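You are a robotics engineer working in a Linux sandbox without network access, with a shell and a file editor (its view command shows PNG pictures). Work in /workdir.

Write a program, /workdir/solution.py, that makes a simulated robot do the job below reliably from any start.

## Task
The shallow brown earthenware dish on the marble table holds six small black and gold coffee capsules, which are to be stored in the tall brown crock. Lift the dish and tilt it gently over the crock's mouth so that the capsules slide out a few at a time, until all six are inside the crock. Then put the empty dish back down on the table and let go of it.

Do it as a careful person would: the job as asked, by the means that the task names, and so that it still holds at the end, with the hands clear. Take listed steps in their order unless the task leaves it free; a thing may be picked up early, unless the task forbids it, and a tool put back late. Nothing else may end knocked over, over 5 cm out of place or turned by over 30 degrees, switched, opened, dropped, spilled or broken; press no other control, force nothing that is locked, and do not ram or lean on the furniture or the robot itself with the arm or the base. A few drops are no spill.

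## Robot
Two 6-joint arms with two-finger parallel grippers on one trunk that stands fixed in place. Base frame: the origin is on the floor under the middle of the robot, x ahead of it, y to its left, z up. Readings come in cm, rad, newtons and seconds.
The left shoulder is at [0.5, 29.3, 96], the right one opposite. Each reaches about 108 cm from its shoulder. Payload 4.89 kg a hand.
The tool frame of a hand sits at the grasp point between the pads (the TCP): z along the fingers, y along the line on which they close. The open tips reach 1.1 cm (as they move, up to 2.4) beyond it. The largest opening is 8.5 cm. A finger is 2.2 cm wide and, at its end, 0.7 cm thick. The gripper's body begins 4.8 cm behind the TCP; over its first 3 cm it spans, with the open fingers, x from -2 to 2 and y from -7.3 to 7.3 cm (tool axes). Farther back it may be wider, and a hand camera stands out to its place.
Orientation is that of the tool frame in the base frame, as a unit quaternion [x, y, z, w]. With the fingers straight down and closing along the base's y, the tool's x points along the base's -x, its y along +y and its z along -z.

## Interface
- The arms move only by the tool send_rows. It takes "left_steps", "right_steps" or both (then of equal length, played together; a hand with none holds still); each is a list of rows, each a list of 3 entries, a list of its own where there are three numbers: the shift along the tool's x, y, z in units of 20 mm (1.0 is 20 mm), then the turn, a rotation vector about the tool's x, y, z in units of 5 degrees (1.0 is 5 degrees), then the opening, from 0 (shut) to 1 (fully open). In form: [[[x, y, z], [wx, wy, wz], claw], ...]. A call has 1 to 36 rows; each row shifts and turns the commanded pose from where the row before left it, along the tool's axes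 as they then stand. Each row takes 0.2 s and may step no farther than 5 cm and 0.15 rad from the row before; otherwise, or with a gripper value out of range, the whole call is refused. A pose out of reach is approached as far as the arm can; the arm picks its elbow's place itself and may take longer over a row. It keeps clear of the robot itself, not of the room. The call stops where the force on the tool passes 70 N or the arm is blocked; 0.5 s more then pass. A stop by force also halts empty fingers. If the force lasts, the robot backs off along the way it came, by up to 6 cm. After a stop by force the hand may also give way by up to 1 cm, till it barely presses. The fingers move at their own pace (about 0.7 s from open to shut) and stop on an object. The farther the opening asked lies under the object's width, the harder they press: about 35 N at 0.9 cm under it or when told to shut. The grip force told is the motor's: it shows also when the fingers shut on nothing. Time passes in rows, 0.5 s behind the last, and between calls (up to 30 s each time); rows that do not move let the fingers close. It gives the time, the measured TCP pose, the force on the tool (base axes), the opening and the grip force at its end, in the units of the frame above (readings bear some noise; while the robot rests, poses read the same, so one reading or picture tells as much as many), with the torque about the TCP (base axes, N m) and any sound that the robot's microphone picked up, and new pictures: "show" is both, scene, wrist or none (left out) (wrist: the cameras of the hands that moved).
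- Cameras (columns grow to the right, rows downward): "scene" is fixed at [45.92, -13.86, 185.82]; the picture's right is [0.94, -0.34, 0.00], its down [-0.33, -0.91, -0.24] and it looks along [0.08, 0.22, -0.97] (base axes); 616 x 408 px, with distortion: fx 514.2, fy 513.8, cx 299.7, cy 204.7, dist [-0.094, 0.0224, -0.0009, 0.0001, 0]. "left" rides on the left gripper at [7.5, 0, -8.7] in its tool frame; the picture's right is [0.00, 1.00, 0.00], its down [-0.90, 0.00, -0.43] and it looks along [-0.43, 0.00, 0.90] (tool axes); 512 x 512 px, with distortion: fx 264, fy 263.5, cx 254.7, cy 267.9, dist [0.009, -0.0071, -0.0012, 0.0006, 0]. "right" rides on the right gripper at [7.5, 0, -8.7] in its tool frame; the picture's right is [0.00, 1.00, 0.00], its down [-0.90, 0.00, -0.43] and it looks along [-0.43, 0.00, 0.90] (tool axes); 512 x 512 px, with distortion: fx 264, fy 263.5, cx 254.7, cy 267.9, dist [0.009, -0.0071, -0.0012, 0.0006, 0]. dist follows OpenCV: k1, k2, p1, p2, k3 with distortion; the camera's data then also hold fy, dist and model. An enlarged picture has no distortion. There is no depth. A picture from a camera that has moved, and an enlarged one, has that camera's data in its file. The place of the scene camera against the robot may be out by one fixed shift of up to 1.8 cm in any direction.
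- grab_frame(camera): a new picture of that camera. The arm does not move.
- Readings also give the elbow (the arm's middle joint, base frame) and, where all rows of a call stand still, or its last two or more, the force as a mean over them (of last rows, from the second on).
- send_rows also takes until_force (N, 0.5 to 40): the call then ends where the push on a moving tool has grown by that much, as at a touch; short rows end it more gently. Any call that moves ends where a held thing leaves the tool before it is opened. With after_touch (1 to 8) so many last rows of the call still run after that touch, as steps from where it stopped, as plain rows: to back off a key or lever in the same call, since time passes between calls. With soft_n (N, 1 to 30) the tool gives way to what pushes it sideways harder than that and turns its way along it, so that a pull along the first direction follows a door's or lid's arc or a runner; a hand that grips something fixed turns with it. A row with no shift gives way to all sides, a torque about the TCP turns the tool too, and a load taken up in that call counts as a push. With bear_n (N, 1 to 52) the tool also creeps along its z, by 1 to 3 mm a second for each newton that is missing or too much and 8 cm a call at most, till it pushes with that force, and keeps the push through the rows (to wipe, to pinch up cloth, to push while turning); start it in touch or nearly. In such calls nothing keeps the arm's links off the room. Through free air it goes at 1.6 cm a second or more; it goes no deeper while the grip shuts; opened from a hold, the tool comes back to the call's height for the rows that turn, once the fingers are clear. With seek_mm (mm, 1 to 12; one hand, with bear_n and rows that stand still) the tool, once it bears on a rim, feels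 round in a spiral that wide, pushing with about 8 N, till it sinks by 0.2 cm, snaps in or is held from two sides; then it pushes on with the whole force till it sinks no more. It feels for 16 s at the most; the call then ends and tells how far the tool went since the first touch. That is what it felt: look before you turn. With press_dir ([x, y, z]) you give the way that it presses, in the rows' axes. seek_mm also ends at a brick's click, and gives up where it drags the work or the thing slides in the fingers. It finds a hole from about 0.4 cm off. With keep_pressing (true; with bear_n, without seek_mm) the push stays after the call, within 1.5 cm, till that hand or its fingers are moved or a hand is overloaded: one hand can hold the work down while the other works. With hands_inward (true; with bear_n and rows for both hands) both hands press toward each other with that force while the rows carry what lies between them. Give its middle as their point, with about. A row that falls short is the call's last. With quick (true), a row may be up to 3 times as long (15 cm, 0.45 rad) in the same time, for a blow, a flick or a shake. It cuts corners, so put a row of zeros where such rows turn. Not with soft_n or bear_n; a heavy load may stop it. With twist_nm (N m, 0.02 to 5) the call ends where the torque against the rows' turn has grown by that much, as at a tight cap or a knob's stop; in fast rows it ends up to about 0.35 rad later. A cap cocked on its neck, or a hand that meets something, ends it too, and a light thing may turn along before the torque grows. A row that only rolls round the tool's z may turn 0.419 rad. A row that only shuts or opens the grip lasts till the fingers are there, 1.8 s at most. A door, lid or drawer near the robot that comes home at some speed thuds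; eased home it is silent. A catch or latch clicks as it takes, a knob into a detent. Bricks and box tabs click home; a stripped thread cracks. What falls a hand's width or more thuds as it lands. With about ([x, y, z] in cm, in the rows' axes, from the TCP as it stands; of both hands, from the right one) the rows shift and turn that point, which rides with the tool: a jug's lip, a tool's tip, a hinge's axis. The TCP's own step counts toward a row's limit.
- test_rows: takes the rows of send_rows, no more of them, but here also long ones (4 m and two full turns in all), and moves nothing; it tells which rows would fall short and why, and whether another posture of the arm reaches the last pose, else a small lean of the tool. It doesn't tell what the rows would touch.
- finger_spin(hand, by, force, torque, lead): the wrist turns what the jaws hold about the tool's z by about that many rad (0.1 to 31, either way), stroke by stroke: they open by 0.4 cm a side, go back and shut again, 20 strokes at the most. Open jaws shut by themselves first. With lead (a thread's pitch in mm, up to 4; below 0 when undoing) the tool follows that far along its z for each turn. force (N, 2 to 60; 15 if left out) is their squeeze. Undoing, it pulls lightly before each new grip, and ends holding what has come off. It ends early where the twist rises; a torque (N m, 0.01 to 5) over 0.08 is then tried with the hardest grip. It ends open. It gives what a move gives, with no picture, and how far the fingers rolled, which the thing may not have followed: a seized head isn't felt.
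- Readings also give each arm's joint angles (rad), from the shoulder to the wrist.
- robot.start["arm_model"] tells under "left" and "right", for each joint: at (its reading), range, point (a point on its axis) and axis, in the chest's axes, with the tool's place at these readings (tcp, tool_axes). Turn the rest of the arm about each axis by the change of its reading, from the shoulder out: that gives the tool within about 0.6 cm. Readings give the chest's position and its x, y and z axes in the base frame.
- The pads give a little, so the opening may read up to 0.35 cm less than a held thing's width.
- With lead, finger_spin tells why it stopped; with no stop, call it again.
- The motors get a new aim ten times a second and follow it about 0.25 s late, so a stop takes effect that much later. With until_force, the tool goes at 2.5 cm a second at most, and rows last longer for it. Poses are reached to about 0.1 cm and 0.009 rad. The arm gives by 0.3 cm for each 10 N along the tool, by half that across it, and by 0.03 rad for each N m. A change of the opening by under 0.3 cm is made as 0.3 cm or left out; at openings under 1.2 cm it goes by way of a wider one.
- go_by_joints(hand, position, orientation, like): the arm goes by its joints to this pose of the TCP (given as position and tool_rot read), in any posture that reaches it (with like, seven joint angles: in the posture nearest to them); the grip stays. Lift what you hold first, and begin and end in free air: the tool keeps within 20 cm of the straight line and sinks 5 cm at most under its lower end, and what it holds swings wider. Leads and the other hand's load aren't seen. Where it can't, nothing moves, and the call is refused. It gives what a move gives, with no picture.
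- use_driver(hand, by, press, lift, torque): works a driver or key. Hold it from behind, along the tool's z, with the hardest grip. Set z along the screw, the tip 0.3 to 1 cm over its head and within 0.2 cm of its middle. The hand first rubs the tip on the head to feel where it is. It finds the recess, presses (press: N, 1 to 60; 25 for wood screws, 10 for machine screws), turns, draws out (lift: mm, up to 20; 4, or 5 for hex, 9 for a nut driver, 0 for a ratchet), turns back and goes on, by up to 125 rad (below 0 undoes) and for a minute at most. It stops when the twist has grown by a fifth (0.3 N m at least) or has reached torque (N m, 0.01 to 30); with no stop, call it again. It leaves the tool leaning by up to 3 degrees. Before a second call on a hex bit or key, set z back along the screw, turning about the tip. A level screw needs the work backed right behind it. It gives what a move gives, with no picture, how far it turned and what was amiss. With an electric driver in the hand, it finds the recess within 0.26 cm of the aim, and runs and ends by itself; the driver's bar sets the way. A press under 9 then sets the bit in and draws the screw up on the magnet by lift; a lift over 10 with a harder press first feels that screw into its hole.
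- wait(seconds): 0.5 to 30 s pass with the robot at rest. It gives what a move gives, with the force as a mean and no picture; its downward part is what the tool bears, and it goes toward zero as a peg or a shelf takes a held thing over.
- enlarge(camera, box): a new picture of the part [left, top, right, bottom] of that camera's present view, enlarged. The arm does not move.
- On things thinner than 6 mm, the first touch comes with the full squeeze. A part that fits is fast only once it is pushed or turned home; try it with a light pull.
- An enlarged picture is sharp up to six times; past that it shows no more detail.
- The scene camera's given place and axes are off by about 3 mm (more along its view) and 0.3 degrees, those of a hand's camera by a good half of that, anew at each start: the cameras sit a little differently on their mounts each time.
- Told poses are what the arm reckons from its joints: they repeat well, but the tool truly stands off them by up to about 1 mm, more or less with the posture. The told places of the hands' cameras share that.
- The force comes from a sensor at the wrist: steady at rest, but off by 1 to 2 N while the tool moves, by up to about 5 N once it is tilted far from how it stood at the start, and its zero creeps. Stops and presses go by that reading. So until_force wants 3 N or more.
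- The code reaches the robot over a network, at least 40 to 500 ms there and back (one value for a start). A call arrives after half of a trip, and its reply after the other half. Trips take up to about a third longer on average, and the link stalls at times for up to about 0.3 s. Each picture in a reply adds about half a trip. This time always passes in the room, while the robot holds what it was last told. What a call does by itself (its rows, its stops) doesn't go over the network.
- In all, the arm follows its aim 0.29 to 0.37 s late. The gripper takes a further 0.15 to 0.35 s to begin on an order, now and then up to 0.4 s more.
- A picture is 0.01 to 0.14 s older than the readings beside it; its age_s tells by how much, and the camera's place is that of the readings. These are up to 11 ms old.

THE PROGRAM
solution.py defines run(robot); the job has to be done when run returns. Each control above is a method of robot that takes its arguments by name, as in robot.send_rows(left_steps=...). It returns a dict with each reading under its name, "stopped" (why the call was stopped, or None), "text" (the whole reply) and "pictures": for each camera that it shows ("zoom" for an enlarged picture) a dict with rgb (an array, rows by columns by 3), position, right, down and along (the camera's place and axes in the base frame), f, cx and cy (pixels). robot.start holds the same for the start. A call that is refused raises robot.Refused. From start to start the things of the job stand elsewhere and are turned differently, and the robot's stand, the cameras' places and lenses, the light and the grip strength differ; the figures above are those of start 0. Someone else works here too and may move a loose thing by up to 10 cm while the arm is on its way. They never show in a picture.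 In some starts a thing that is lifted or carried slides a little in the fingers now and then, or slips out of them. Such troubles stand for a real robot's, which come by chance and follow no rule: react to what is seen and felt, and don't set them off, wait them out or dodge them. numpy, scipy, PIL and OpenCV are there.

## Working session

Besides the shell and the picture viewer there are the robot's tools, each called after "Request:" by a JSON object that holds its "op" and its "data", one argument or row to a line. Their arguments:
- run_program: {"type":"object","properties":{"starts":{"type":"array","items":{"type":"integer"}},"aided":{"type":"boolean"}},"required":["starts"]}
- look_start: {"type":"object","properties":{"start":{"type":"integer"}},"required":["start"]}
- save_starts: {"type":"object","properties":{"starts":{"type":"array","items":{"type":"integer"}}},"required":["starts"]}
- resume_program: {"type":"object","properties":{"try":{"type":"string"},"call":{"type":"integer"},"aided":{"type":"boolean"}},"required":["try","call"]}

Start 0 reads:
time: 0.0
left_position: [36.05, 14.37, 127.09]
left_tool_rot: [0.001, 1.0, 0.0, 0.0]
left_wrist_force: [0.0, 0.0, 0.0]
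left_torque: [0.0, 0.0, 0.0]
left_grip_width: 8.51
left_gripper_force: 0.0
left_joint angles: [0.408, -0.195, 0.0, 1.412, 1.218, 1.571, 0.408]
left_elbow: [-1.8, 44.6, 137.72]
right_position: [42.84, -20.32, 126.57]
right_tool_rot: [0.0, 1.0, 0.0, -0.001]
right_wrist_force: [0.0, 0.0, 0.0]
right_torque: [0.0, 0.0, 0.0]
right_grip_width: 8.51
right_gripper_force: 0.0
right_joint angles: [0.215, -0.15, 0.0, 1.389, 1.236, 1.571, 0.215]
right_elbow: [-0.39, -42.69, 138.02]
chest position: [0.01, -0.01, 95.99]
chest axes: [[1.0, -0.0004, 0.0], [0.0004, 1.0, 0.0], [0.0, 0.0, 1.0]]
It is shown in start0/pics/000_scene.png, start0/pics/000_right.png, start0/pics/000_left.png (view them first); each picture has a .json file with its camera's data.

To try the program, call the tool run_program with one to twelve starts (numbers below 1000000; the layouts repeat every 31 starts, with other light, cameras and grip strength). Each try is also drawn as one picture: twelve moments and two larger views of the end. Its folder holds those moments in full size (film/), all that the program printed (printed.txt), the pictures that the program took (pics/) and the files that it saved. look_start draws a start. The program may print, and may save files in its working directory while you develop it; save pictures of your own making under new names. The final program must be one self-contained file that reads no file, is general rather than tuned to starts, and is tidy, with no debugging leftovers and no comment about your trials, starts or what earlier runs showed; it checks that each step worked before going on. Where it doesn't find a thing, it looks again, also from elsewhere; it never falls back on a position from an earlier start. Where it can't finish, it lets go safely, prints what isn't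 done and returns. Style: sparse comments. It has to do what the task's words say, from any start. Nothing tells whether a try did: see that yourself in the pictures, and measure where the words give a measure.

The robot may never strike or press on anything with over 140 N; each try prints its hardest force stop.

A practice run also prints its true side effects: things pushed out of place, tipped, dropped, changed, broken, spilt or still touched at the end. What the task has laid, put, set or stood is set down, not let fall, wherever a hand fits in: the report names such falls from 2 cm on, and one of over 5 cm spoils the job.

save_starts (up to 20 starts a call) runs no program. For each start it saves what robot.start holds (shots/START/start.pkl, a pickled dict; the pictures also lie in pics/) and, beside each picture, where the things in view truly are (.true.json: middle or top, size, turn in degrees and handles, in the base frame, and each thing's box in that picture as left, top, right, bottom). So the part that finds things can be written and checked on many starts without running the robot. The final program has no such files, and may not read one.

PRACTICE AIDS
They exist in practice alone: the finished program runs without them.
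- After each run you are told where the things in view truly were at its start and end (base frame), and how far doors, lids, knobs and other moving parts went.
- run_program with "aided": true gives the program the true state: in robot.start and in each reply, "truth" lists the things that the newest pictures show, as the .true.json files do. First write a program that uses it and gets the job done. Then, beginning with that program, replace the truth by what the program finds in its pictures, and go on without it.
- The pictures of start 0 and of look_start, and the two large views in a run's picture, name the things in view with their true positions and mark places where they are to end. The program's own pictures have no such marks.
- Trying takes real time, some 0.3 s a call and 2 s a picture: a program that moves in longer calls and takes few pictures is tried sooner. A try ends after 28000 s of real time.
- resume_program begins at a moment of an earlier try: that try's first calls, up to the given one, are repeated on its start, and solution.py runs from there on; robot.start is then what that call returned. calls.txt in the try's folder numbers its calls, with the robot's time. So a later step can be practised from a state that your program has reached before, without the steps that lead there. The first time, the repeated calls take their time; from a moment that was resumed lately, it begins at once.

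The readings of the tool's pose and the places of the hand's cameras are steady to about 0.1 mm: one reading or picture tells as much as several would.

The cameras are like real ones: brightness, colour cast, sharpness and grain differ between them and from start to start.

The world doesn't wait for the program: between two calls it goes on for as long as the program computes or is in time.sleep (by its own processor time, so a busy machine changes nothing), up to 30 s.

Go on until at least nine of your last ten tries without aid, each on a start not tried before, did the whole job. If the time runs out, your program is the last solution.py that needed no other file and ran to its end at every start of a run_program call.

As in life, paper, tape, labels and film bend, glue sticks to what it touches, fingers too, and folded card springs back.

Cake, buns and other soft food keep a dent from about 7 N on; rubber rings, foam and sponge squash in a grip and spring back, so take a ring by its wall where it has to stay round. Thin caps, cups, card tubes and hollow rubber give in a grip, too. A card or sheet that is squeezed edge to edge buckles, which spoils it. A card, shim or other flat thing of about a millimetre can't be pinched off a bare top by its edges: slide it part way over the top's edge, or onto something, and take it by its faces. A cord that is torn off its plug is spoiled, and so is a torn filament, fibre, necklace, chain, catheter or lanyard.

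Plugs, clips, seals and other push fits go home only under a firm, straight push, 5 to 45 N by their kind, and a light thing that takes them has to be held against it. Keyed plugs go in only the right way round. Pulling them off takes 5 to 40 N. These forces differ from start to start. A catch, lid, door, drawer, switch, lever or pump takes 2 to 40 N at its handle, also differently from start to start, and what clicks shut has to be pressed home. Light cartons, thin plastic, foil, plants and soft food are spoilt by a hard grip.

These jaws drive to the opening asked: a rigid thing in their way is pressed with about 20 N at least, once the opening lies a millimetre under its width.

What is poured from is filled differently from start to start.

```bash
cd /workdir; ls -laR . | head -50; cat start0/pics/*.json; nproc; python3 -c "import cv2, scipy, numpy; print(cv2.__version__, scipy.__version__, numpy.__version__)"; pip list 2>/dev/null
```

```text
.:
total 16
drwxr-xr-x  4 agent agent 4096 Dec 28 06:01 .
drwxr-xr-x 22 root  root  4096 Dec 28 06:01 ..
drwxr-xr-x  2 agent agent 4096 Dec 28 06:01 pics
drwxr-xr-x  3 agent agent 4096 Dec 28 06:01 start0

./pics:
total 8
drwxr-xr-x 2 agent agent 4096 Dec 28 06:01 .
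drwxr-xr-x 4 agent agent 4096 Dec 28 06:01 ..

./start0:
total 12
drwxr-xr-x 3 agent agent 4096 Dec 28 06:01 .
drwxr-xr-x 4 agent agent 4096 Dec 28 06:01 ..
drwxr-xr-x 2 agent agent 4096 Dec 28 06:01 pics

./start0/pics:
total 1196
drwxr-xr-x 2 agent agent   4096 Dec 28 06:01 .
drwxr-xr-x 3 agent agent   4096 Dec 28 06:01 ..
-rw-r--r-- 1 agent agent    271 Jan  1  1970 000_left.json
-rw-r--r-- 1 agent agent 347735 Jan  1  1970 000_left.png
-rw-r--r-- 1 agent agent    273 Jan  1  1970 000_right.json
-rw-r--r-- 1 agent agent 410966 Jan  1  1970 000_right.png
-rw-r--r-- 1 agent agent    272 Jan  1  1970 000_scene.json
-rw-r--r-- 1 agent agent 438630 Jan  1  1970 000_scene.png
{"position": [28.54, 14.43, 135.83], "right": [0.0014, 1.0, 0.0011], "down": [0.9026, -0.0017, 0.4304], "along": [0.4304, 0.0004, -0.9026], "f": 264.0, "cx": 254.7, "cy": 267.9, "fy": 263.5, "dist": [0.009, -0.0071, -0.0012, 0.0006, 0], "model": "radial", "age_s": 0.044}{"position": [35.32, -20.31, 135.28], "right": [0.0007, 1.0, 0.0002], "down": [0.9037, -0.0007, 0.4283], "along": [0.4283, -0.0001, -0.9037], "f": 264.0, "cx": 254.7, "cy": 267.9, "fy": 263.5, "dist": [0.009, -0.0071, -0.0012, 0.0006, 0], "model": "radial", "age_s": 0.029}{"position": [45.92, -13.86, 185.82], "right": [0.9406, -0.3395, 0.0], "down": [-0.33, -0.914, -0.2359], "along": [0.0801, 0.2219, -0.9718], "f": 514.2, "cx": 299.7, "cy": 204.7, "fy": 513.8, "dist": [-0.094, 0.0224, -0.0009, 0.0001, 0], "model": "radial", "age_s": 0.068}2
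4.12.0 1.16.1 2.3.5
```

View /workdir/start0/pics/000_scene.png

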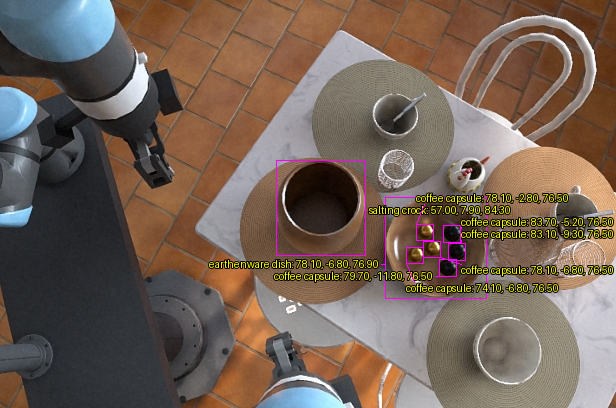

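View /workdir/start0/pics/000_right.png

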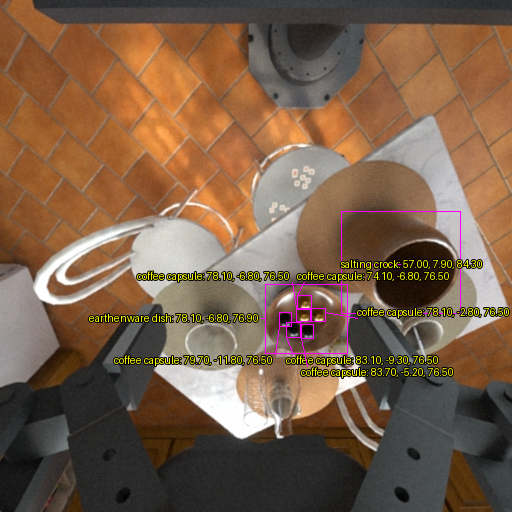

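View /workdir/start0/pics/000_left.png

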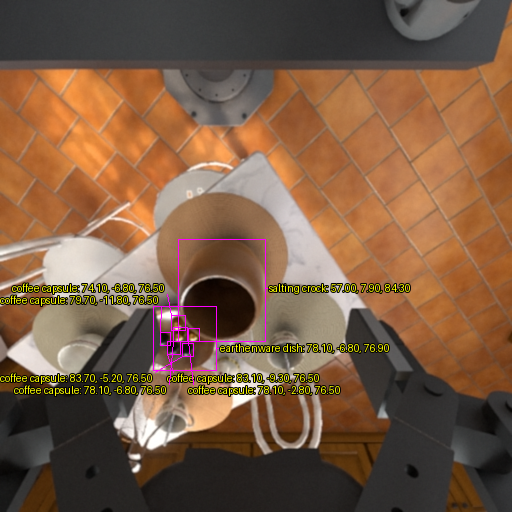

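Request:
{"op": "save_starts", "data": {
  "starts": [0,1,2,3,4,5,6,7,8,9,10,11,12,13,14,15,16,17,18,19]
}}

```text
shots/0: start.pkl, pics/000_scene.true.json, pics/000_right.true.json, pics/000_left.true.json
shots/1: start.pkl, pics/000_scene.true.json, pics/000_right.true.json, pics/000_left.true.json
shots/2: start.pkl, pics/000_scene.true.json, pics/000_right.true.json, pics/000_left.true.json
shots/3: start.pkl, pics/000_scene.true.json, pics/000_right.true.json, pics/000_left.true.json
shots/4: start.pkl, pics/000_scene.true.json, pics/000_right.true.json, pics/000_left.true.json
shots/5: start.pkl, pics/000_scene.true.json, pics/000_right.true.json, pics/000_left.true.json
shots/6: start.pkl, pics/000_scene.true.json, pics/000_right.true.json, pics/000_left.true.json
shots/7: start.pkl, pics/000_scene.true.json, pics/000_right.true.json, pics/000_left.true.json
shots/8: start.pkl, pics/000_scene.true.json, pics/000_right.true.json, pics/000_left.true.json
shots/9: start.pkl, pics/000_scene.true.json, pics/000_right.true.json, pics/000_left.true.json
shots/10: start.pkl, pics/000_scene.true.json, pics/000_right.true.json, pics/000_left.true.json
shots/11: start.pkl, pics/000_scene.true.json, pics/000_right.true.json, pics/000_left.true.json
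shots/12: start.pkl, pics/000_scene.true.json, pics/000_right.true.json, pics/000_left.true.json
shots/13: start.pkl, pics/000_scene.true.json, pics/000_right.true.json, pics/000_left.true.json
shots/14: start.pkl, pics/000_scene.true.json, pics/000_right.true.json, pics/000_left.true.json
shots/15: start.pkl, pics/000_scene.true.json, pics/000_right.true.json, pics/000_left.true.json
shots/16: start.pkl, pics/000_scene.true.json, pics/000_right.true.json, pics/000_left.true.json
shots/17: start.pkl, pics/000_scene.true.json, pics/000_right.true.json, pics/000_left.true.json
shots/18: start.pkl, pics/000_scene.true.json, pics/000_right.true.json, pics/000_left.true.json
shots/19: start.pkl, pics/000_scene.true.json, pics/000_right.true.json, pics/000_left.true.json
```

Request:
{"op": "save_starts", "data": {
  "starts": [20,21,22,23,24,25,26,27,28,29,30,31,32,33,34,35,36,37,38,39]
}}

```text
shots/20: start.pkl, pics/000_scene.true.json, pics/000_right.true.json, pics/000_left.true.json
shots/21: start.pkl, pics/000_scene.true.json, pics/000_right.true.json, pics/000_left.true.json
shots/22: start.pkl, pics/000_scene.true.json, pics/000_right.true.json, pics/000_left.true.json
shots/23: start.pkl, pics/000_scene.true.json, pics/000_right.true.json, pics/000_left.true.json
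shots/24: start.pkl, pics/000_scene.true.json, pics/000_right.true.json, pics/000_left.true.json
shots/25: start.pkl, pics/000_scene.true.json, pics/000_right.true.json, pics/000_left.true.json
shots/26: start.pkl, pics/000_scene.true.json, pics/000_right.true.json, pics/000_left.true.json
shots/27: start.pkl, pics/000_scene.true.json, pics/000_right.true.json, pics/000_left.true.json
shots/28: start.pkl, pics/000_scene.true.json, pics/000_right.true.json, pics/000_left.true.json
shots/29: start.pkl, pics/000_scene.true.json, pics/000_right.true.json, pics/000_left.true.json
shots/30: start.pkl, pics/000_scene.true.json, pics/000_right.true.json, pics/000_left.true.json
shots/31: start.pkl, pics/000_scene.true.json, pics/000_right.true.json, pics/000_left.true.json
shots/32: start.pkl, pics/000_scene.true.json, pics/000_right.true.json, pics/000_left.true.json
shots/33: start.pkl, pics/000_scene.true.json, pics/000_right.true.json, pics/000_left.true.json
shots/34: start.pkl, pics/000_scene.true.json, pics/000_right.true.json, pics/000_left.true.json
shots/35: start.pkl, pics/000_scene.true.json, pics/000_right.true.json, pics/000_left.true.json
shots/36: start.pkl, pics/000_scene.true.json, pics/000_right.true.json, pics/000_left.true.json
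shots/37: start.pkl, pics/000_scene.true.json, pics/000_right.true.json, pics/000_left.true.json
shots/38: start.pkl, pics/000_scene.true.json, pics/000_right.true.json, pics/000_left.true.json
shots/39: start.pkl, pics/000_scene.true.json, pics/000_right.true.json, pics/000_left.true.json
```

```bash
cd /workdir; ls shots/0 shots/0/pics; cat shots/0/pics/000_scene.true.json; echo; python3 -c "
import pickle
d=pickle.load(open('shots/0/start.pkl','rb'))
for k,v in d.items():
    if k=='pictures':
        for c,p in v.items(): print(c,{a:(b.shape if a=='rgb' else b) for a,b in p.items()})
    else: print(k,':',v)
"
```

```text
shots/0:
pics
start.pkl

shots/0/pics:
000_left.json
000_left.png
000_left.true.json
000_right.json
000_right.png
000_right.true.json
000_scene.json
000_scene.png
000_scene.true.json
{"time_s": 0.0, "things": [{"name": "earthenware dish", "centre": [78.1, -6.8, 76.9], "size": [21.6, 21.6, 4.4], "yaw": 180.0, "tilt": 0, "foot_top_z": [74.7, 79.1], "box": [385, 197, 486, 298]}, {"name": "salting crock", "centre": [57.0, 7.9, 84.3], "size": [18.0, 17.1, 20.0], "yaw": 180.0, "tilt": 0, "foot_top_z": [74.2, 94.4], "box": [276, 160, 365, 255]}, {"name": "coffee capsule", "centre": [83.1, -9.3, 76.5], "size": [3.7, 3.5, 2.7], "yaw": 101.0, "tilt": 0, "foot_top_z": [75.2, 77.9], "box": [448, 243, 465, 260]}, {"name": "coffee capsule", "centre": [79.7, -11.8, 76.5], "size": [3.7, 3.5, 2.7], "yaw": 129.0, "tilt": 0, "foot_top_z": [75.2, 77.9], "box": [439, 259, 456, 276]}, {"name": "coffee capsule", "centre": [83.7, -5.2, 76.5], "size": [3.7, 3.5, 2.7], "yaw": 177.0, "tilt": 0, "foot_top_z": [75.2, 77.9], "box": [443, 225, 460, 242]}, {"name": "coffee capsule", "centre": [74.1, -6.8, 76.5], "size": [3.7, 3.5, 2.7], "yaw": 180.0, "tilt": 0, "foot_top_z": [75.2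, 77.9], "box": [406, 247, 423, 263]}, {"name": "coffee capsule", "centre": [78.1, -2.8, 76.5], "size": [3.7, 3.5, 2.7], "yaw": 180.0, "tilt": 0, "foot_top_z": [75.2, 77.9], "box": [416, 224, 433, 240]}, {"name": "coffee capsule", "centre": [78.1, -6.8, 76.5], "size": [3.7, 3.5, 2.7], "yaw": 180.0, "tilt": 0, "foot_top_z": [75.2, 77.9], "box": [423, 241, 440, 257]}]}
stopped : None
text : time: 0.0
left_position: [36.05, 14.37, 127.09]
left_tool_rot: [0.001, 1.0, 0.0, 0.0]
left_wrist_force: [0.0, 0.0, 0.0]
left_torque: [0.0, 0.0, 0.0]
left_grip_width: 8.51
left_gripper_force: 0.0
left_joint angles: [0.408, -0.195, 0.0, 1.412, 1.218, 1.571, 0.408]
left_elbow: [-1.8, 44.6, 137.72]
right_position: [42.84, -20.32, 126.57]
right_tool_rot: [0.0, 1.0, 0.0, -0.001]
right_wrist_force: [0.0, 0.0, 0.0]
right_torque: [0.0, 0.0, 0.0]
right_grip_width: 8.51
right_gripper_force: 0.0
right_joint angles: [0.215, -0.15, 0.0, 1.389, 1.236, 1.571, 0.215]
right_elbow: [-0.39, -42.69, 138.02]
chest position: [0.01, -0.01, 95.99]
chest axes: [[1.0, -0.0004, 0.0], [0.0004, 1.0, 0.0], [0.0, 0.0, 1.0]]
time : 0.0
left_position : [36.05, 14.37, 127.09]
left_tool_rot : [0.001, 1.0, 0.0, 0.0]
left_wrist_force : [0.0, 0.0, 0.0]
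left_torque : [0.0, 0.0, 0.0]
left_grip_width : 8.51
left_gripper_force : 0.0
left_joint angles : [0.408, -0.195, 0.0, 1.412, 1.218, 1.571, 0.408]
left_elbow : [-1.8, 44.6, 137.72]
right_position : [42.84, -20.32, 126.57]
right_tool_rot : [0.0, 1.0, 0.0, -0.001]
right_wrist_force : [0.0, 0.0, 0.0]
right_torque : [0.0, 0.0, 0.0]
right_grip_width : 8.51
right_gripper_force : 0.0
right_joint angles : [0.215, -0.15, 0.0, 1.389, 1.236, 1.571, 0.215]
right_elbow : [-0.39, -42.69, 138.02]
chest position : [0.01, -0.01, 95.99]
chest axes : [[1.0, -0.0004, 0.0], [0.0004, 1.0, 0.0], [0.0, 0.0, 1.0]]
scene {'position': array([ 45.92, -13.86, 185.82]), 'right': array([ 0.9406, -0.3395,  0.    ]), 'down': array([-0.33  , -0.914 , -0.2359]), 'along': array([ 0.0801,  0.2219, -0.9718]), 'f': 514.2, 'cx': 299.7, 'cy': 204.7, 'fy': 513.8, 'dist': array([-0.094 ,  0.0224, -0.0009,  0.0001,  0.    ]), 'model': 'radial', 'age_s': 0.068, 'rgb': (408, 616, 3)}
right {'position': array([ 35.32, -20.31, 135.28]), 'right': array([7.e-04, 1.e+00, 2.e-04]), 'down': array([ 9.037e-01, -7.000e-04,  4.283e-01]), 'along': array([ 4.283e-01, -1.000e-04, -9.037e-01]), 'f': 264.0, 'cx': 254.7, 'cy': 267.9, 'fy': 263.5, 'dist': array([ 0.009 , -0.0071, -0.0012,  0.0006,  0.    ]), 'model': 'radial', 'age_s': 0.029, 'rgb': (512, 512, 3)}
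left {'position': array([ 28.54,  14.43, 135.83]), 'right': array([0.0014, 1.    , 0.0011]), 'down': array([ 0.9026, -0.0017,  0.4304]), 'along': array([ 4.304e-01,  4.000e-04, -9.026e-01]), 'f': 264.0, 'cx': 254.7, 'cy': 267.9, 'fy': 263.5, 'dist': array([ 0.009 , -0.0071, -0.0012,  0.0006,  0.    ]), 'model': 'radial', 'age_s': 0.044, 'rgb': (512, 512, 3)}
arm_model : {'left': {'at': [0.40876, -0.19513, 0.0, 1.41249, 1.21807, 1.5708, 0.40823], 'range': [[-2.96706, 2.96706], [-1.65806, 1.95477], [0.0, 0.0], [0.03491, 2.86234], [-1.15192, 4.76475], [-2.96706, 2.96706], [-3.05433, 3.05433]], 'point': [[6.0, 42.0, 0.0], [0.51, 29.34, 0.0], [0.51, 29.34, 0.0], [-1.84, 44.63, 41.69], [31.91, 30.01, 55.26], [26.86, 18.36, 55.26], [36.04, 14.38, 45.27]], 'axis': [[0.0, 0.0, -1.0], [0.3975, 0.9176, 0.0], [0.0, 0.0, 0.0], [0.3975, 0.9176, 0.0], [-0.3975, -0.9176, 0.0], [0.9176, -0.3975, 0.0007], [-0.0006, 0.0003, 1.0]], 'slides': [False, False, False, False, False, False, False], 'tcp': [36.05, 14.38, 31.06], 'tool_axes': [[-1.0, 0.0005, -0.0006], [0.0005, 1.0, -0.0003], [0.0006, -0.0003, -1.0]]}, 'right': {'at': [0.21398, -0.1508, 0.0, 1.38911, 1.23622, 1.57115, 0.21398], 'range': [[-2.96706, 2.96706], [-1.65806, 1.95477], [0.0, 0.0], [0.03491, 2.86234], [-1.15192, 4.76475], [-2.96706, 2.96706], [-3.05433, 3.05433]], 'point': [[6.0, -42.0, 0.0], [3.07, -28.51, 0.0], [3.07, -28.51, 0.0], [-0.39, -42.67, 42.02], [35.82, -34.8, 54.81], [33.12, -22.39, 54.81], [42.88, -20.28, 44.79]], 'axis': [[0.0, 0.0, 1.0], [-0.2123, 0.9772, 0.0], [0.0, 0.0, 0.0], [-0.2123, 0.9772, 0.0], [0.2123, -0.9772, 0.0], [-0.9772, -0.2123, 0.0021], [-0.002, -0.0008, -1.0]], 'slides': [False, False, False, False, False, False, False], 'tcp': [42.85, -20.29, 30.58], 'tool_axes': [[-1.0, 0.0001, 0.002], [0.0001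, 1.0, -0.0008], [-0.002, -0.0008, -1.0]]}}
```

```bash
cd /workdir; mkdir -p dev; cat > dev/summ.py <<'E'
import pickle, json, numpy as np, cv2
ims=[]
for s in range(40):
    d=pickle.load(open(f'shots/{s}/start.pkl','rb'))
    t=json.load(open(f'shots/{s}/pics/000_scene.true.json'))['things']
    g=lambda n:[x for x in t if x['name']==n]
    di=g('earthenware dish'); cr=g('salting crock')
    p=d['pictures']['scene']
    f=lambda x:(x[0]['centre'],x[0]['size'],x[0]['yaw'],x[0]['foot_top_z']) if x else None
    print(s,f(di),f(cr),len(g('coffee capsule')),set(x['name'] for x in t)-{'earthenware dish','salting crock','coffee capsule'},p['position'],p['along'],p['rgb'].shape, p['f'], 'dist %.1f'%np.hypot(*(np.array(di[0]['centre'])-cr[0]['centre'])[:2]))
    im=cv2.resize(p['rgb'],(616,408)); cv2.putText(im,str(s),(5,30),0,1,(255,255,0),2); ims.append(im)
for k in range(0,36,12):
    m=np.vstack([np.hstack(ims[k+3*i:k+3*i+3]) for i in range(4)])
    cv2.imwrite(f'dev/m{k}.png',m[:,:,::-1])
E
python3 dev/summ.py
```

```text
0 ([78.1, -6.8, 76.9], [21.6, 21.6, 4.4], 180.0, [74.7, 79.1]) ([57.0, 7.9, 84.3], [18.0, 17.1, 20.0], 180.0, [74.2, 94.4]) 6 set() [ 45.92 -13.86 185.82] [ 0.0801  0.2219 -0.9718] (408, 616, 3) 514.2 dist 25.7
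1 ([75.0, -0.1, 76.9], [21.6, 21.6, 4.4], 180.0, [74.7, 79.1]) ([54.0, 14.7, 84.3], [18.0, 17.1, 20.0], 180.0, [74.2, 94.4]) 6 set() [ 56.74 -18.48 185.35] [-0.0687  0.3449 -0.9361] (408, 616, 3) 488.4 dist 25.7
2 ([67.0, -11.8, 76.9], [21.6, 21.6, 4.4], 180.0, [74.7, 79.1]) ([45.9, 2.9, 84.3], [18.0, 17.1, 20.0], -180.0, [74.2, 94.4]) 6 {'teaspoon'} [ 23.55  -3.46 183.24] [ 0.2408  0.0545 -0.969 ] (408, 616, 3) 514.2 dist 25.7
3 ([70.0, 4.3, 76.9], [21.6, 21.6, 4.4], 180.0, [74.7, 79.1]) ([49.0, 19.0, 84.3], [18.0, 17.1, 20.0], 180.0, [74.2, 94.4]) 6 set() [ 59.49  22.31 186.66] [-0.179  -0.1357 -0.9744] (408, 616, 3) 434.8 dist 25.6
4 ([83.0, -11.8, 76.9], [21.6, 21.6, 4.4], 180.0, [74.7, 79.1]) ([61.9, 2.9, 84.3], [18.0, 17.1, 20.0], 180.0, [74.2, 94.4]) 6 set() [ 64.19   5.38 187.07] [-0.1068 -0.1131 -0.9878] (408, 616, 3) 493.7 dist 25.7
5 ([70.8, -11.8, 76.9], [21.6, 21.6, 4.4], 180.0, [74.7, 79.1]) ([49.7, 2.9, 84.3], [18.0, 17.1, 20.0], 180.0, [74.2, 94.4]) 6 set() [ 68.15   9.52 185.31] [-0.2407 -0.1229 -0.9628] (408, 616, 3) 434.2 dist 25.7
6 ([70.0, -24.8, 76.9], [21.6, 21.6, 4.4], 180.0, [74.7, 79.1]) ([48.9, -10.1, 84.3], [18.0, 17.1, 20.0], -180.0, [74.2, 94.4]) 6 set() [ 74.11 -22.91 185.16] [-0.3442  0.0713 -0.9362] (408, 616, 3) 371.2 dist 25.7
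7 ([77.9, -6.8, 76.9], [21.6, 21.6, 4.4], 180.0, [74.7, 79.1]) ([56.8, 7.9, 84.3], [18.0, 17.1, 20.0], 180.0, [74.2, 94.4]) 6 set() [ 79.88  -9.39 184.47] [-0.3421  0.0889 -0.9355] (408, 616, 3) 364.7 dist 25.7
8 ([75.0, -13.3, 76.9], [21.6, 21.6, 4.4], 180.0, [74.7, 79.1]) ([53.9, 1.4, 84.3], [18.0, 17.1, 20.0], -180.0, [74.2, 94.4]) 6 set() [ 70.7   -2.84 187.36] [-0.2135  0.0088 -0.9769] (408, 616, 3) 368.5 dist 25.7
9 ([67.2, -6.8, 76.9], [21.6, 21.6, 4.4], 180.0, [74.7, 79.1]) ([46.1, 7.9, 84.3], [18.0, 17.1, 20.0], 180.0, [74.2, 94.4]) 6 set() [ 42.84   3.99 187.41] [-0.0199 -0.0317 -0.9993] (408, 616, 3) 514.2 dist 25.7
10 ([75.0, 0.0, 76.9], [21.6, 21.6, 4.4], 180.0, [74.7, 79.1]) ([54.0, 14.8, 84.3], [18.0, 17.1, 20.0], 180.0, [74.2, 94.4]) 6 set() [ 63.38  14.13 187.28] [-0.1431 -0.0653 -0.9875] (408, 616, 3) 444.5 dist 25.7
11 ([70.0, -16.4, 76.9], [21.6, 21.6, 4.4], 180.0, [74.7, 79.1]) ([48.9, -1.7, 84.3], [18.0, 17.1, 20.0], 180.0, [74.2, 94.4]) 6 set() [ 71.18  12.91 182.64] [-0.29   -0.1939 -0.9372] (408, 616, 3) 448.1 dist 25.7
12 ([75.0, -16.0, 76.9], [21.6, 21.6, 4.4], 180.0, [74.7, 79.1]) ([53.9, -1.3, 84.3], [18.0, 17.1, 20.0], 180.0, [74.2, 94.4]) 6 set() [ 61.96  -3.86 187.38] [-1.419e-01  5.000e-04 -9.899e-01] (408, 616, 3) 408.6 dist 25.7
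13 ([76.8, 6.8, 76.9], [21.6, 21.6, 4.4], 0.0, [74.7, 79.1]) ([97.9, -7.9, 84.3], [18.0, 17.1, 20.0], 0.0, [74.2, 94.4]) 6 set() [ 79.15  13.34 190.77] [-0.1437 -0.197  -0.9698] (408, 616, 3) 461.5 dist 25.7
14 ([75.0, -19.4, 76.9], [21.6, 21.6, 4.4], 180.0, [74.7, 79.1]) ([53.9, -4.7, 84.3], [18.0, 17.1, 20.0], 180.0, [74.2, 94.4]) 6 set() [ 65.79  -2.81 186.72] [-0.1783 -0.0642 -0.9819] (408, 616, 3) 415.9 dist 25.7
15 ([78.0, -6.8, 76.9], [21.6, 21.6, 4.4], 180.0, [74.7, 79.1]) ([56.9, 7.9, 84.3], [18.0, 17.1, 20.0], 180.0, [74.2, 94.4]) 6 set() [ 74.89 -43.97 213.52] [-0.1469  0.4048 -0.9025] (408, 616, 3) 514.2 dist 25.7
16 ([65.8, -6.8, 76.9], [21.6, 21.6, 4.4], 180.0, [74.7, 79.1]) ([44.7, 7.9, 84.3], [18.0, 17.1, 20.0], 180.0, [74.2, 94.4]) 6 set() [ 76.61  -1.33 182.76] [-0.3995  0.0397 -0.9159] (408, 616, 3) 366.1 dist 25.7
17 ([75.0, -0.5, 76.9], [21.6, 21.6, 4.4], 180.0, [74.7, 79.1]) ([54.0, 14.2, 84.3], [18.0, 17.1, 20.0], 180.0, [74.2, 94.4]) 6 set() [ 53.97 -25.06 182.1 ] [-0.0395  0.3932 -0.9186] (408, 616, 3) 514.2 dist 25.6
18 ([66.9, -6.8, 76.9], [21.6, 21.6, 4.4], 180.0, [74.7, 79.1]) ([45.8, 7.9, 84.3], [18.0, 17.1, 20.0], 180.0, [74.2, 94.4]) 6 set() [ 49.83 -22.38 184.71] [-0.0754  0.2971 -0.9519] (408, 616, 3) 511.0 dist 25.7
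19 ([75.0, -15.8, 76.9], [21.6, 21.6, 4.4], 180.0, [74.7, 79.1]) ([53.9, -1.1, 84.3], [18.0, 17.1, 20.0], 180.0, [74.2, 94.4]) 6 set() [ 63.44  -9.95 187.31] [-0.227  -0.0321 -0.9734] (408, 616, 3) 340.9 dist 25.7
20 ([74.1, -6.8, 76.9], [21.6, 21.6, 4.4], 180.0, [74.7, 79.1]) ([53.0, 7.9, 84.3], [18.0, 17.1, 20.0], 180.0, [74.2, 94.4]) 6 set() [ 49.58 -22.54 183.95] [-0.0113  0.296  -0.9551] (408, 616, 3) 514.2 dist 25.7
21 ([80.0, -15.8, 76.9], [21.6, 21.6, 4.4], 180.0, [74.7, 79.1]) ([58.9, -1.1, 84.3], [18.0, 17.1, 20.0], -180.0, [74.2, 94.4]) 6 set() [ 85.05 -28.38 182.75] [-0.382   0.1768 -0.9071] (408, 616, 3) 372.1 dist 25.7
22 ([68.6, -11.8, 76.9], [21.6, 21.6, 4.4], 180.0, [74.7, 79.1]) ([47.5, 2.9, 84.3], [18.0, 17.1, 20.0], -180.0, [74.2, 94.4]) 6 set() [ 56.9    2.8  187.12] [-0.1587 -0.0585 -0.9856] (408, 616, 3) 424.1 dist 25.7
23 ([80.0, 1.1, 76.9], [21.6, 21.6, 4.4], 180.0, [74.7, 79.1]) ([58.9, 15.8, 84.3], [18.0, 17.1, 20.0], -180.0, [74.2, 94.4]) 6 set() [ 49.15  29.32 183.27] [ 0.1987 -0.2267 -0.9535] (408, 616, 3) 514.2 dist 25.7
24 ([96.2, 1.8, 76.9], [21.6, 21.6, 4.4], -135.0, [74.7, 79.1]) ([70.9, -2.7, 84.3], [18.0, 17.1, 20.0], -135.0, [74.2, 94.4]) 6 set() [ 79.5    0.97 192.89] [-0.2468  0.0461 -0.968 ] (408, 616, 3) 337.4 dist 25.7
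25 ([80.0, -31.2, 76.9], [21.6, 21.6, 4.4], 180.0, [74.7, 79.1]) ([58.9, -16.5, 84.3], [18.0, 17.1, 20.0], -180.0, [74.2, 94.4]) 6 set() [ 83.58 -18.05 185.57] [-0.303  -0.0064 -0.953 ] (408, 616, 3) 380.1 dist 25.7
26 ([75.0, -18.0, 76.9], [21.6, 21.6, 4.4], 180.0, [74.7, 79.1]) ([53.9, -3.3, 84.3], [18.0, 17.1, 20.0], 180.0, [74.2, 94.4]) 6 set() [ 76.83 -15.29 184.93] [-0.3094  0.1237 -0.9429] (408, 616, 3) 379.5 dist 25.7
27 ([75.1, -6.8, 76.9], [21.6, 21.6, 4.4], 180.0, [74.7, 79.1]) ([54.0, 7.9, 84.3], [18.0, 17.1, 20.0], 180.0, [74.2, 94.4]) 6 set() [ 53.57   8.23 187.29] [-0.0558 -0.0743 -0.9957] (408, 616, 3) 514.2 dist 25.7
28 ([80.0, 4.0, 76.9], [21.6, 21.6, 4.4], 180.0, [74.7, 79.1]) ([59.0, 18.7, 84.3], [18.0, 17.1, 20.0], 180.0, [74.2, 94.4]) 6 set() [ 70.01  26.83 185.57] [-0.2038 -0.214  -0.9553] (408, 616, 3) 422.4 dist 25.6
29 ([96.9, 2.5, 76.9], [21.6, 21.6, 4.4], -135.0, [74.7, 79.1]) ([71.6, -2.0, 84.3], [18.0, 17.1, 20.0], -135.0, [74.2, 94.4]) 6 set() [ 83.67  15.54 191.61] [-0.272  -0.1171 -0.9551] (408, 616, 3) 354.0 dist 25.7
30 ([96.9, 2.5, 76.9], [21.6, 21.6, 4.4], -135.0, [74.7, 79.1]) ([71.6, -2.0, 84.3], [18.0, 17.1, 20.0], -135.0, [74.2, 94.4]) 6 set() [ 84.28   1.63 192.57] [-0.2566 -0.0265 -0.9661] (408, 616, 3) 347.7 dist 25.7
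31 ([78.1, -6.8, 76.9], [21.6, 21.6, 4.4], 180.0, [74.7, 79.1]) ([57.0, 7.9, 84.3], [18.0, 17.1, 20.0], -180.0, [74.2, 94.4]) 6 set() [ 77.69 -17.65 184.18] [-0.3262  0.1891 -0.9262] (408, 616, 3) 377.3 dist 25.7
32 ([75.0, -0.1, 76.9], [21.6, 21.6, 4.4], 180.0, [74.7, 79.1]) ([54.0, 14.7, 84.3], [18.0, 17.1, 20.0], 180.0, [74.2, 94.4]) 6 set() [ 71.04 -15.06 183.87] [-0.179   0.323  -0.9293] (408, 616, 3) 452.1 dist 25.7
33 ([67.0, -11.8, 76.9], [21.6, 21.6, 4.4], 180.0, [74.7, 79.1]) ([45.9, 2.9, 84.3], [18.0, 17.1, 20.0], -180.0, [74.2, 94.4]) 6 set() [ 55.65  -6.65 187.51] [-0.1763 -0.0113 -0.9843] (408, 616, 3) 390.7 dist 25.7
34 ([70.0, 4.3, 76.9], [21.6, 21.6, 4.4], 180.0, [74.7, 79.1]) ([48.9, 19.0, 84.3], [18.0, 17.1, 20.0], -180.0, [74.2, 94.4]) 6 set() [ 62.15 -18.84 181.73] [-0.1718  0.3847 -0.9069] (408, 616, 3) 456.3 dist 25.7
35 ([83.0, -11.8, 76.9], [21.6, 21.6, 4.4], 180.0, [74.7, 79.1]) ([61.9, 2.9, 84.3], [18.0, 17.1, 20.0], -180.0, [74.2, 94.4]) 6 set() [ 70.54 -28.35 184.91] [-0.1871  0.3122 -0.9314] (408, 616, 3) 418.3 dist 25.7
36 ([70.8, -11.8, 76.9], [21.6, 21.6, 4.4], 180.0, [74.7, 79.1]) ([49.7, 2.9, 84.3], [18.0, 17.1, 20.0], 180.0, [74.2, 94.4]) 6 set() [ 58.98 -20.74 186.16] [-0.1345  0.2705 -0.9533] (408, 616, 3) 438.9 dist 25.7
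37 ([70.0, -24.8, 76.9], [21.6, 21.6, 4.4], 180.0, [74.7, 79.1]) ([48.9, -10.1, 84.3], [18.0, 17.1, 20.0], 180.0, [74.2, 94.4]) 6 set() [ 65.97 -42.75 183.92] [-0.1859  0.3723 -0.9093] (408, 616, 3) 419.3 dist 25.7
38 ([77.9, -6.8, 76.9], [21.6, 21.6, 4.4], 180.0, [74.7, 79.1]) ([56.8, 7.9, 84.3], [18.0, 17.1, 20.0], 180.0, [74.2, 94.4]) 6 set() [ 61.67 -18.99 187.38] [-0.0901  0.2954 -0.9511] (408, 616, 3) 466.8 dist 25.7
39 ([75.0, -13.3, 76.9], [21.6, 21.6, 4.4], 180.0, [74.7, 79.1]) ([53.9, 1.4, 84.3], [18.0, 17.1, 20.0], 180.0, [74.2, 94.4]) 6 set() [ 65.85 -10.25 187.04] [-0.2286  0.0194 -0.9733] (408, 616, 3) 367.1 dist 25.7
```

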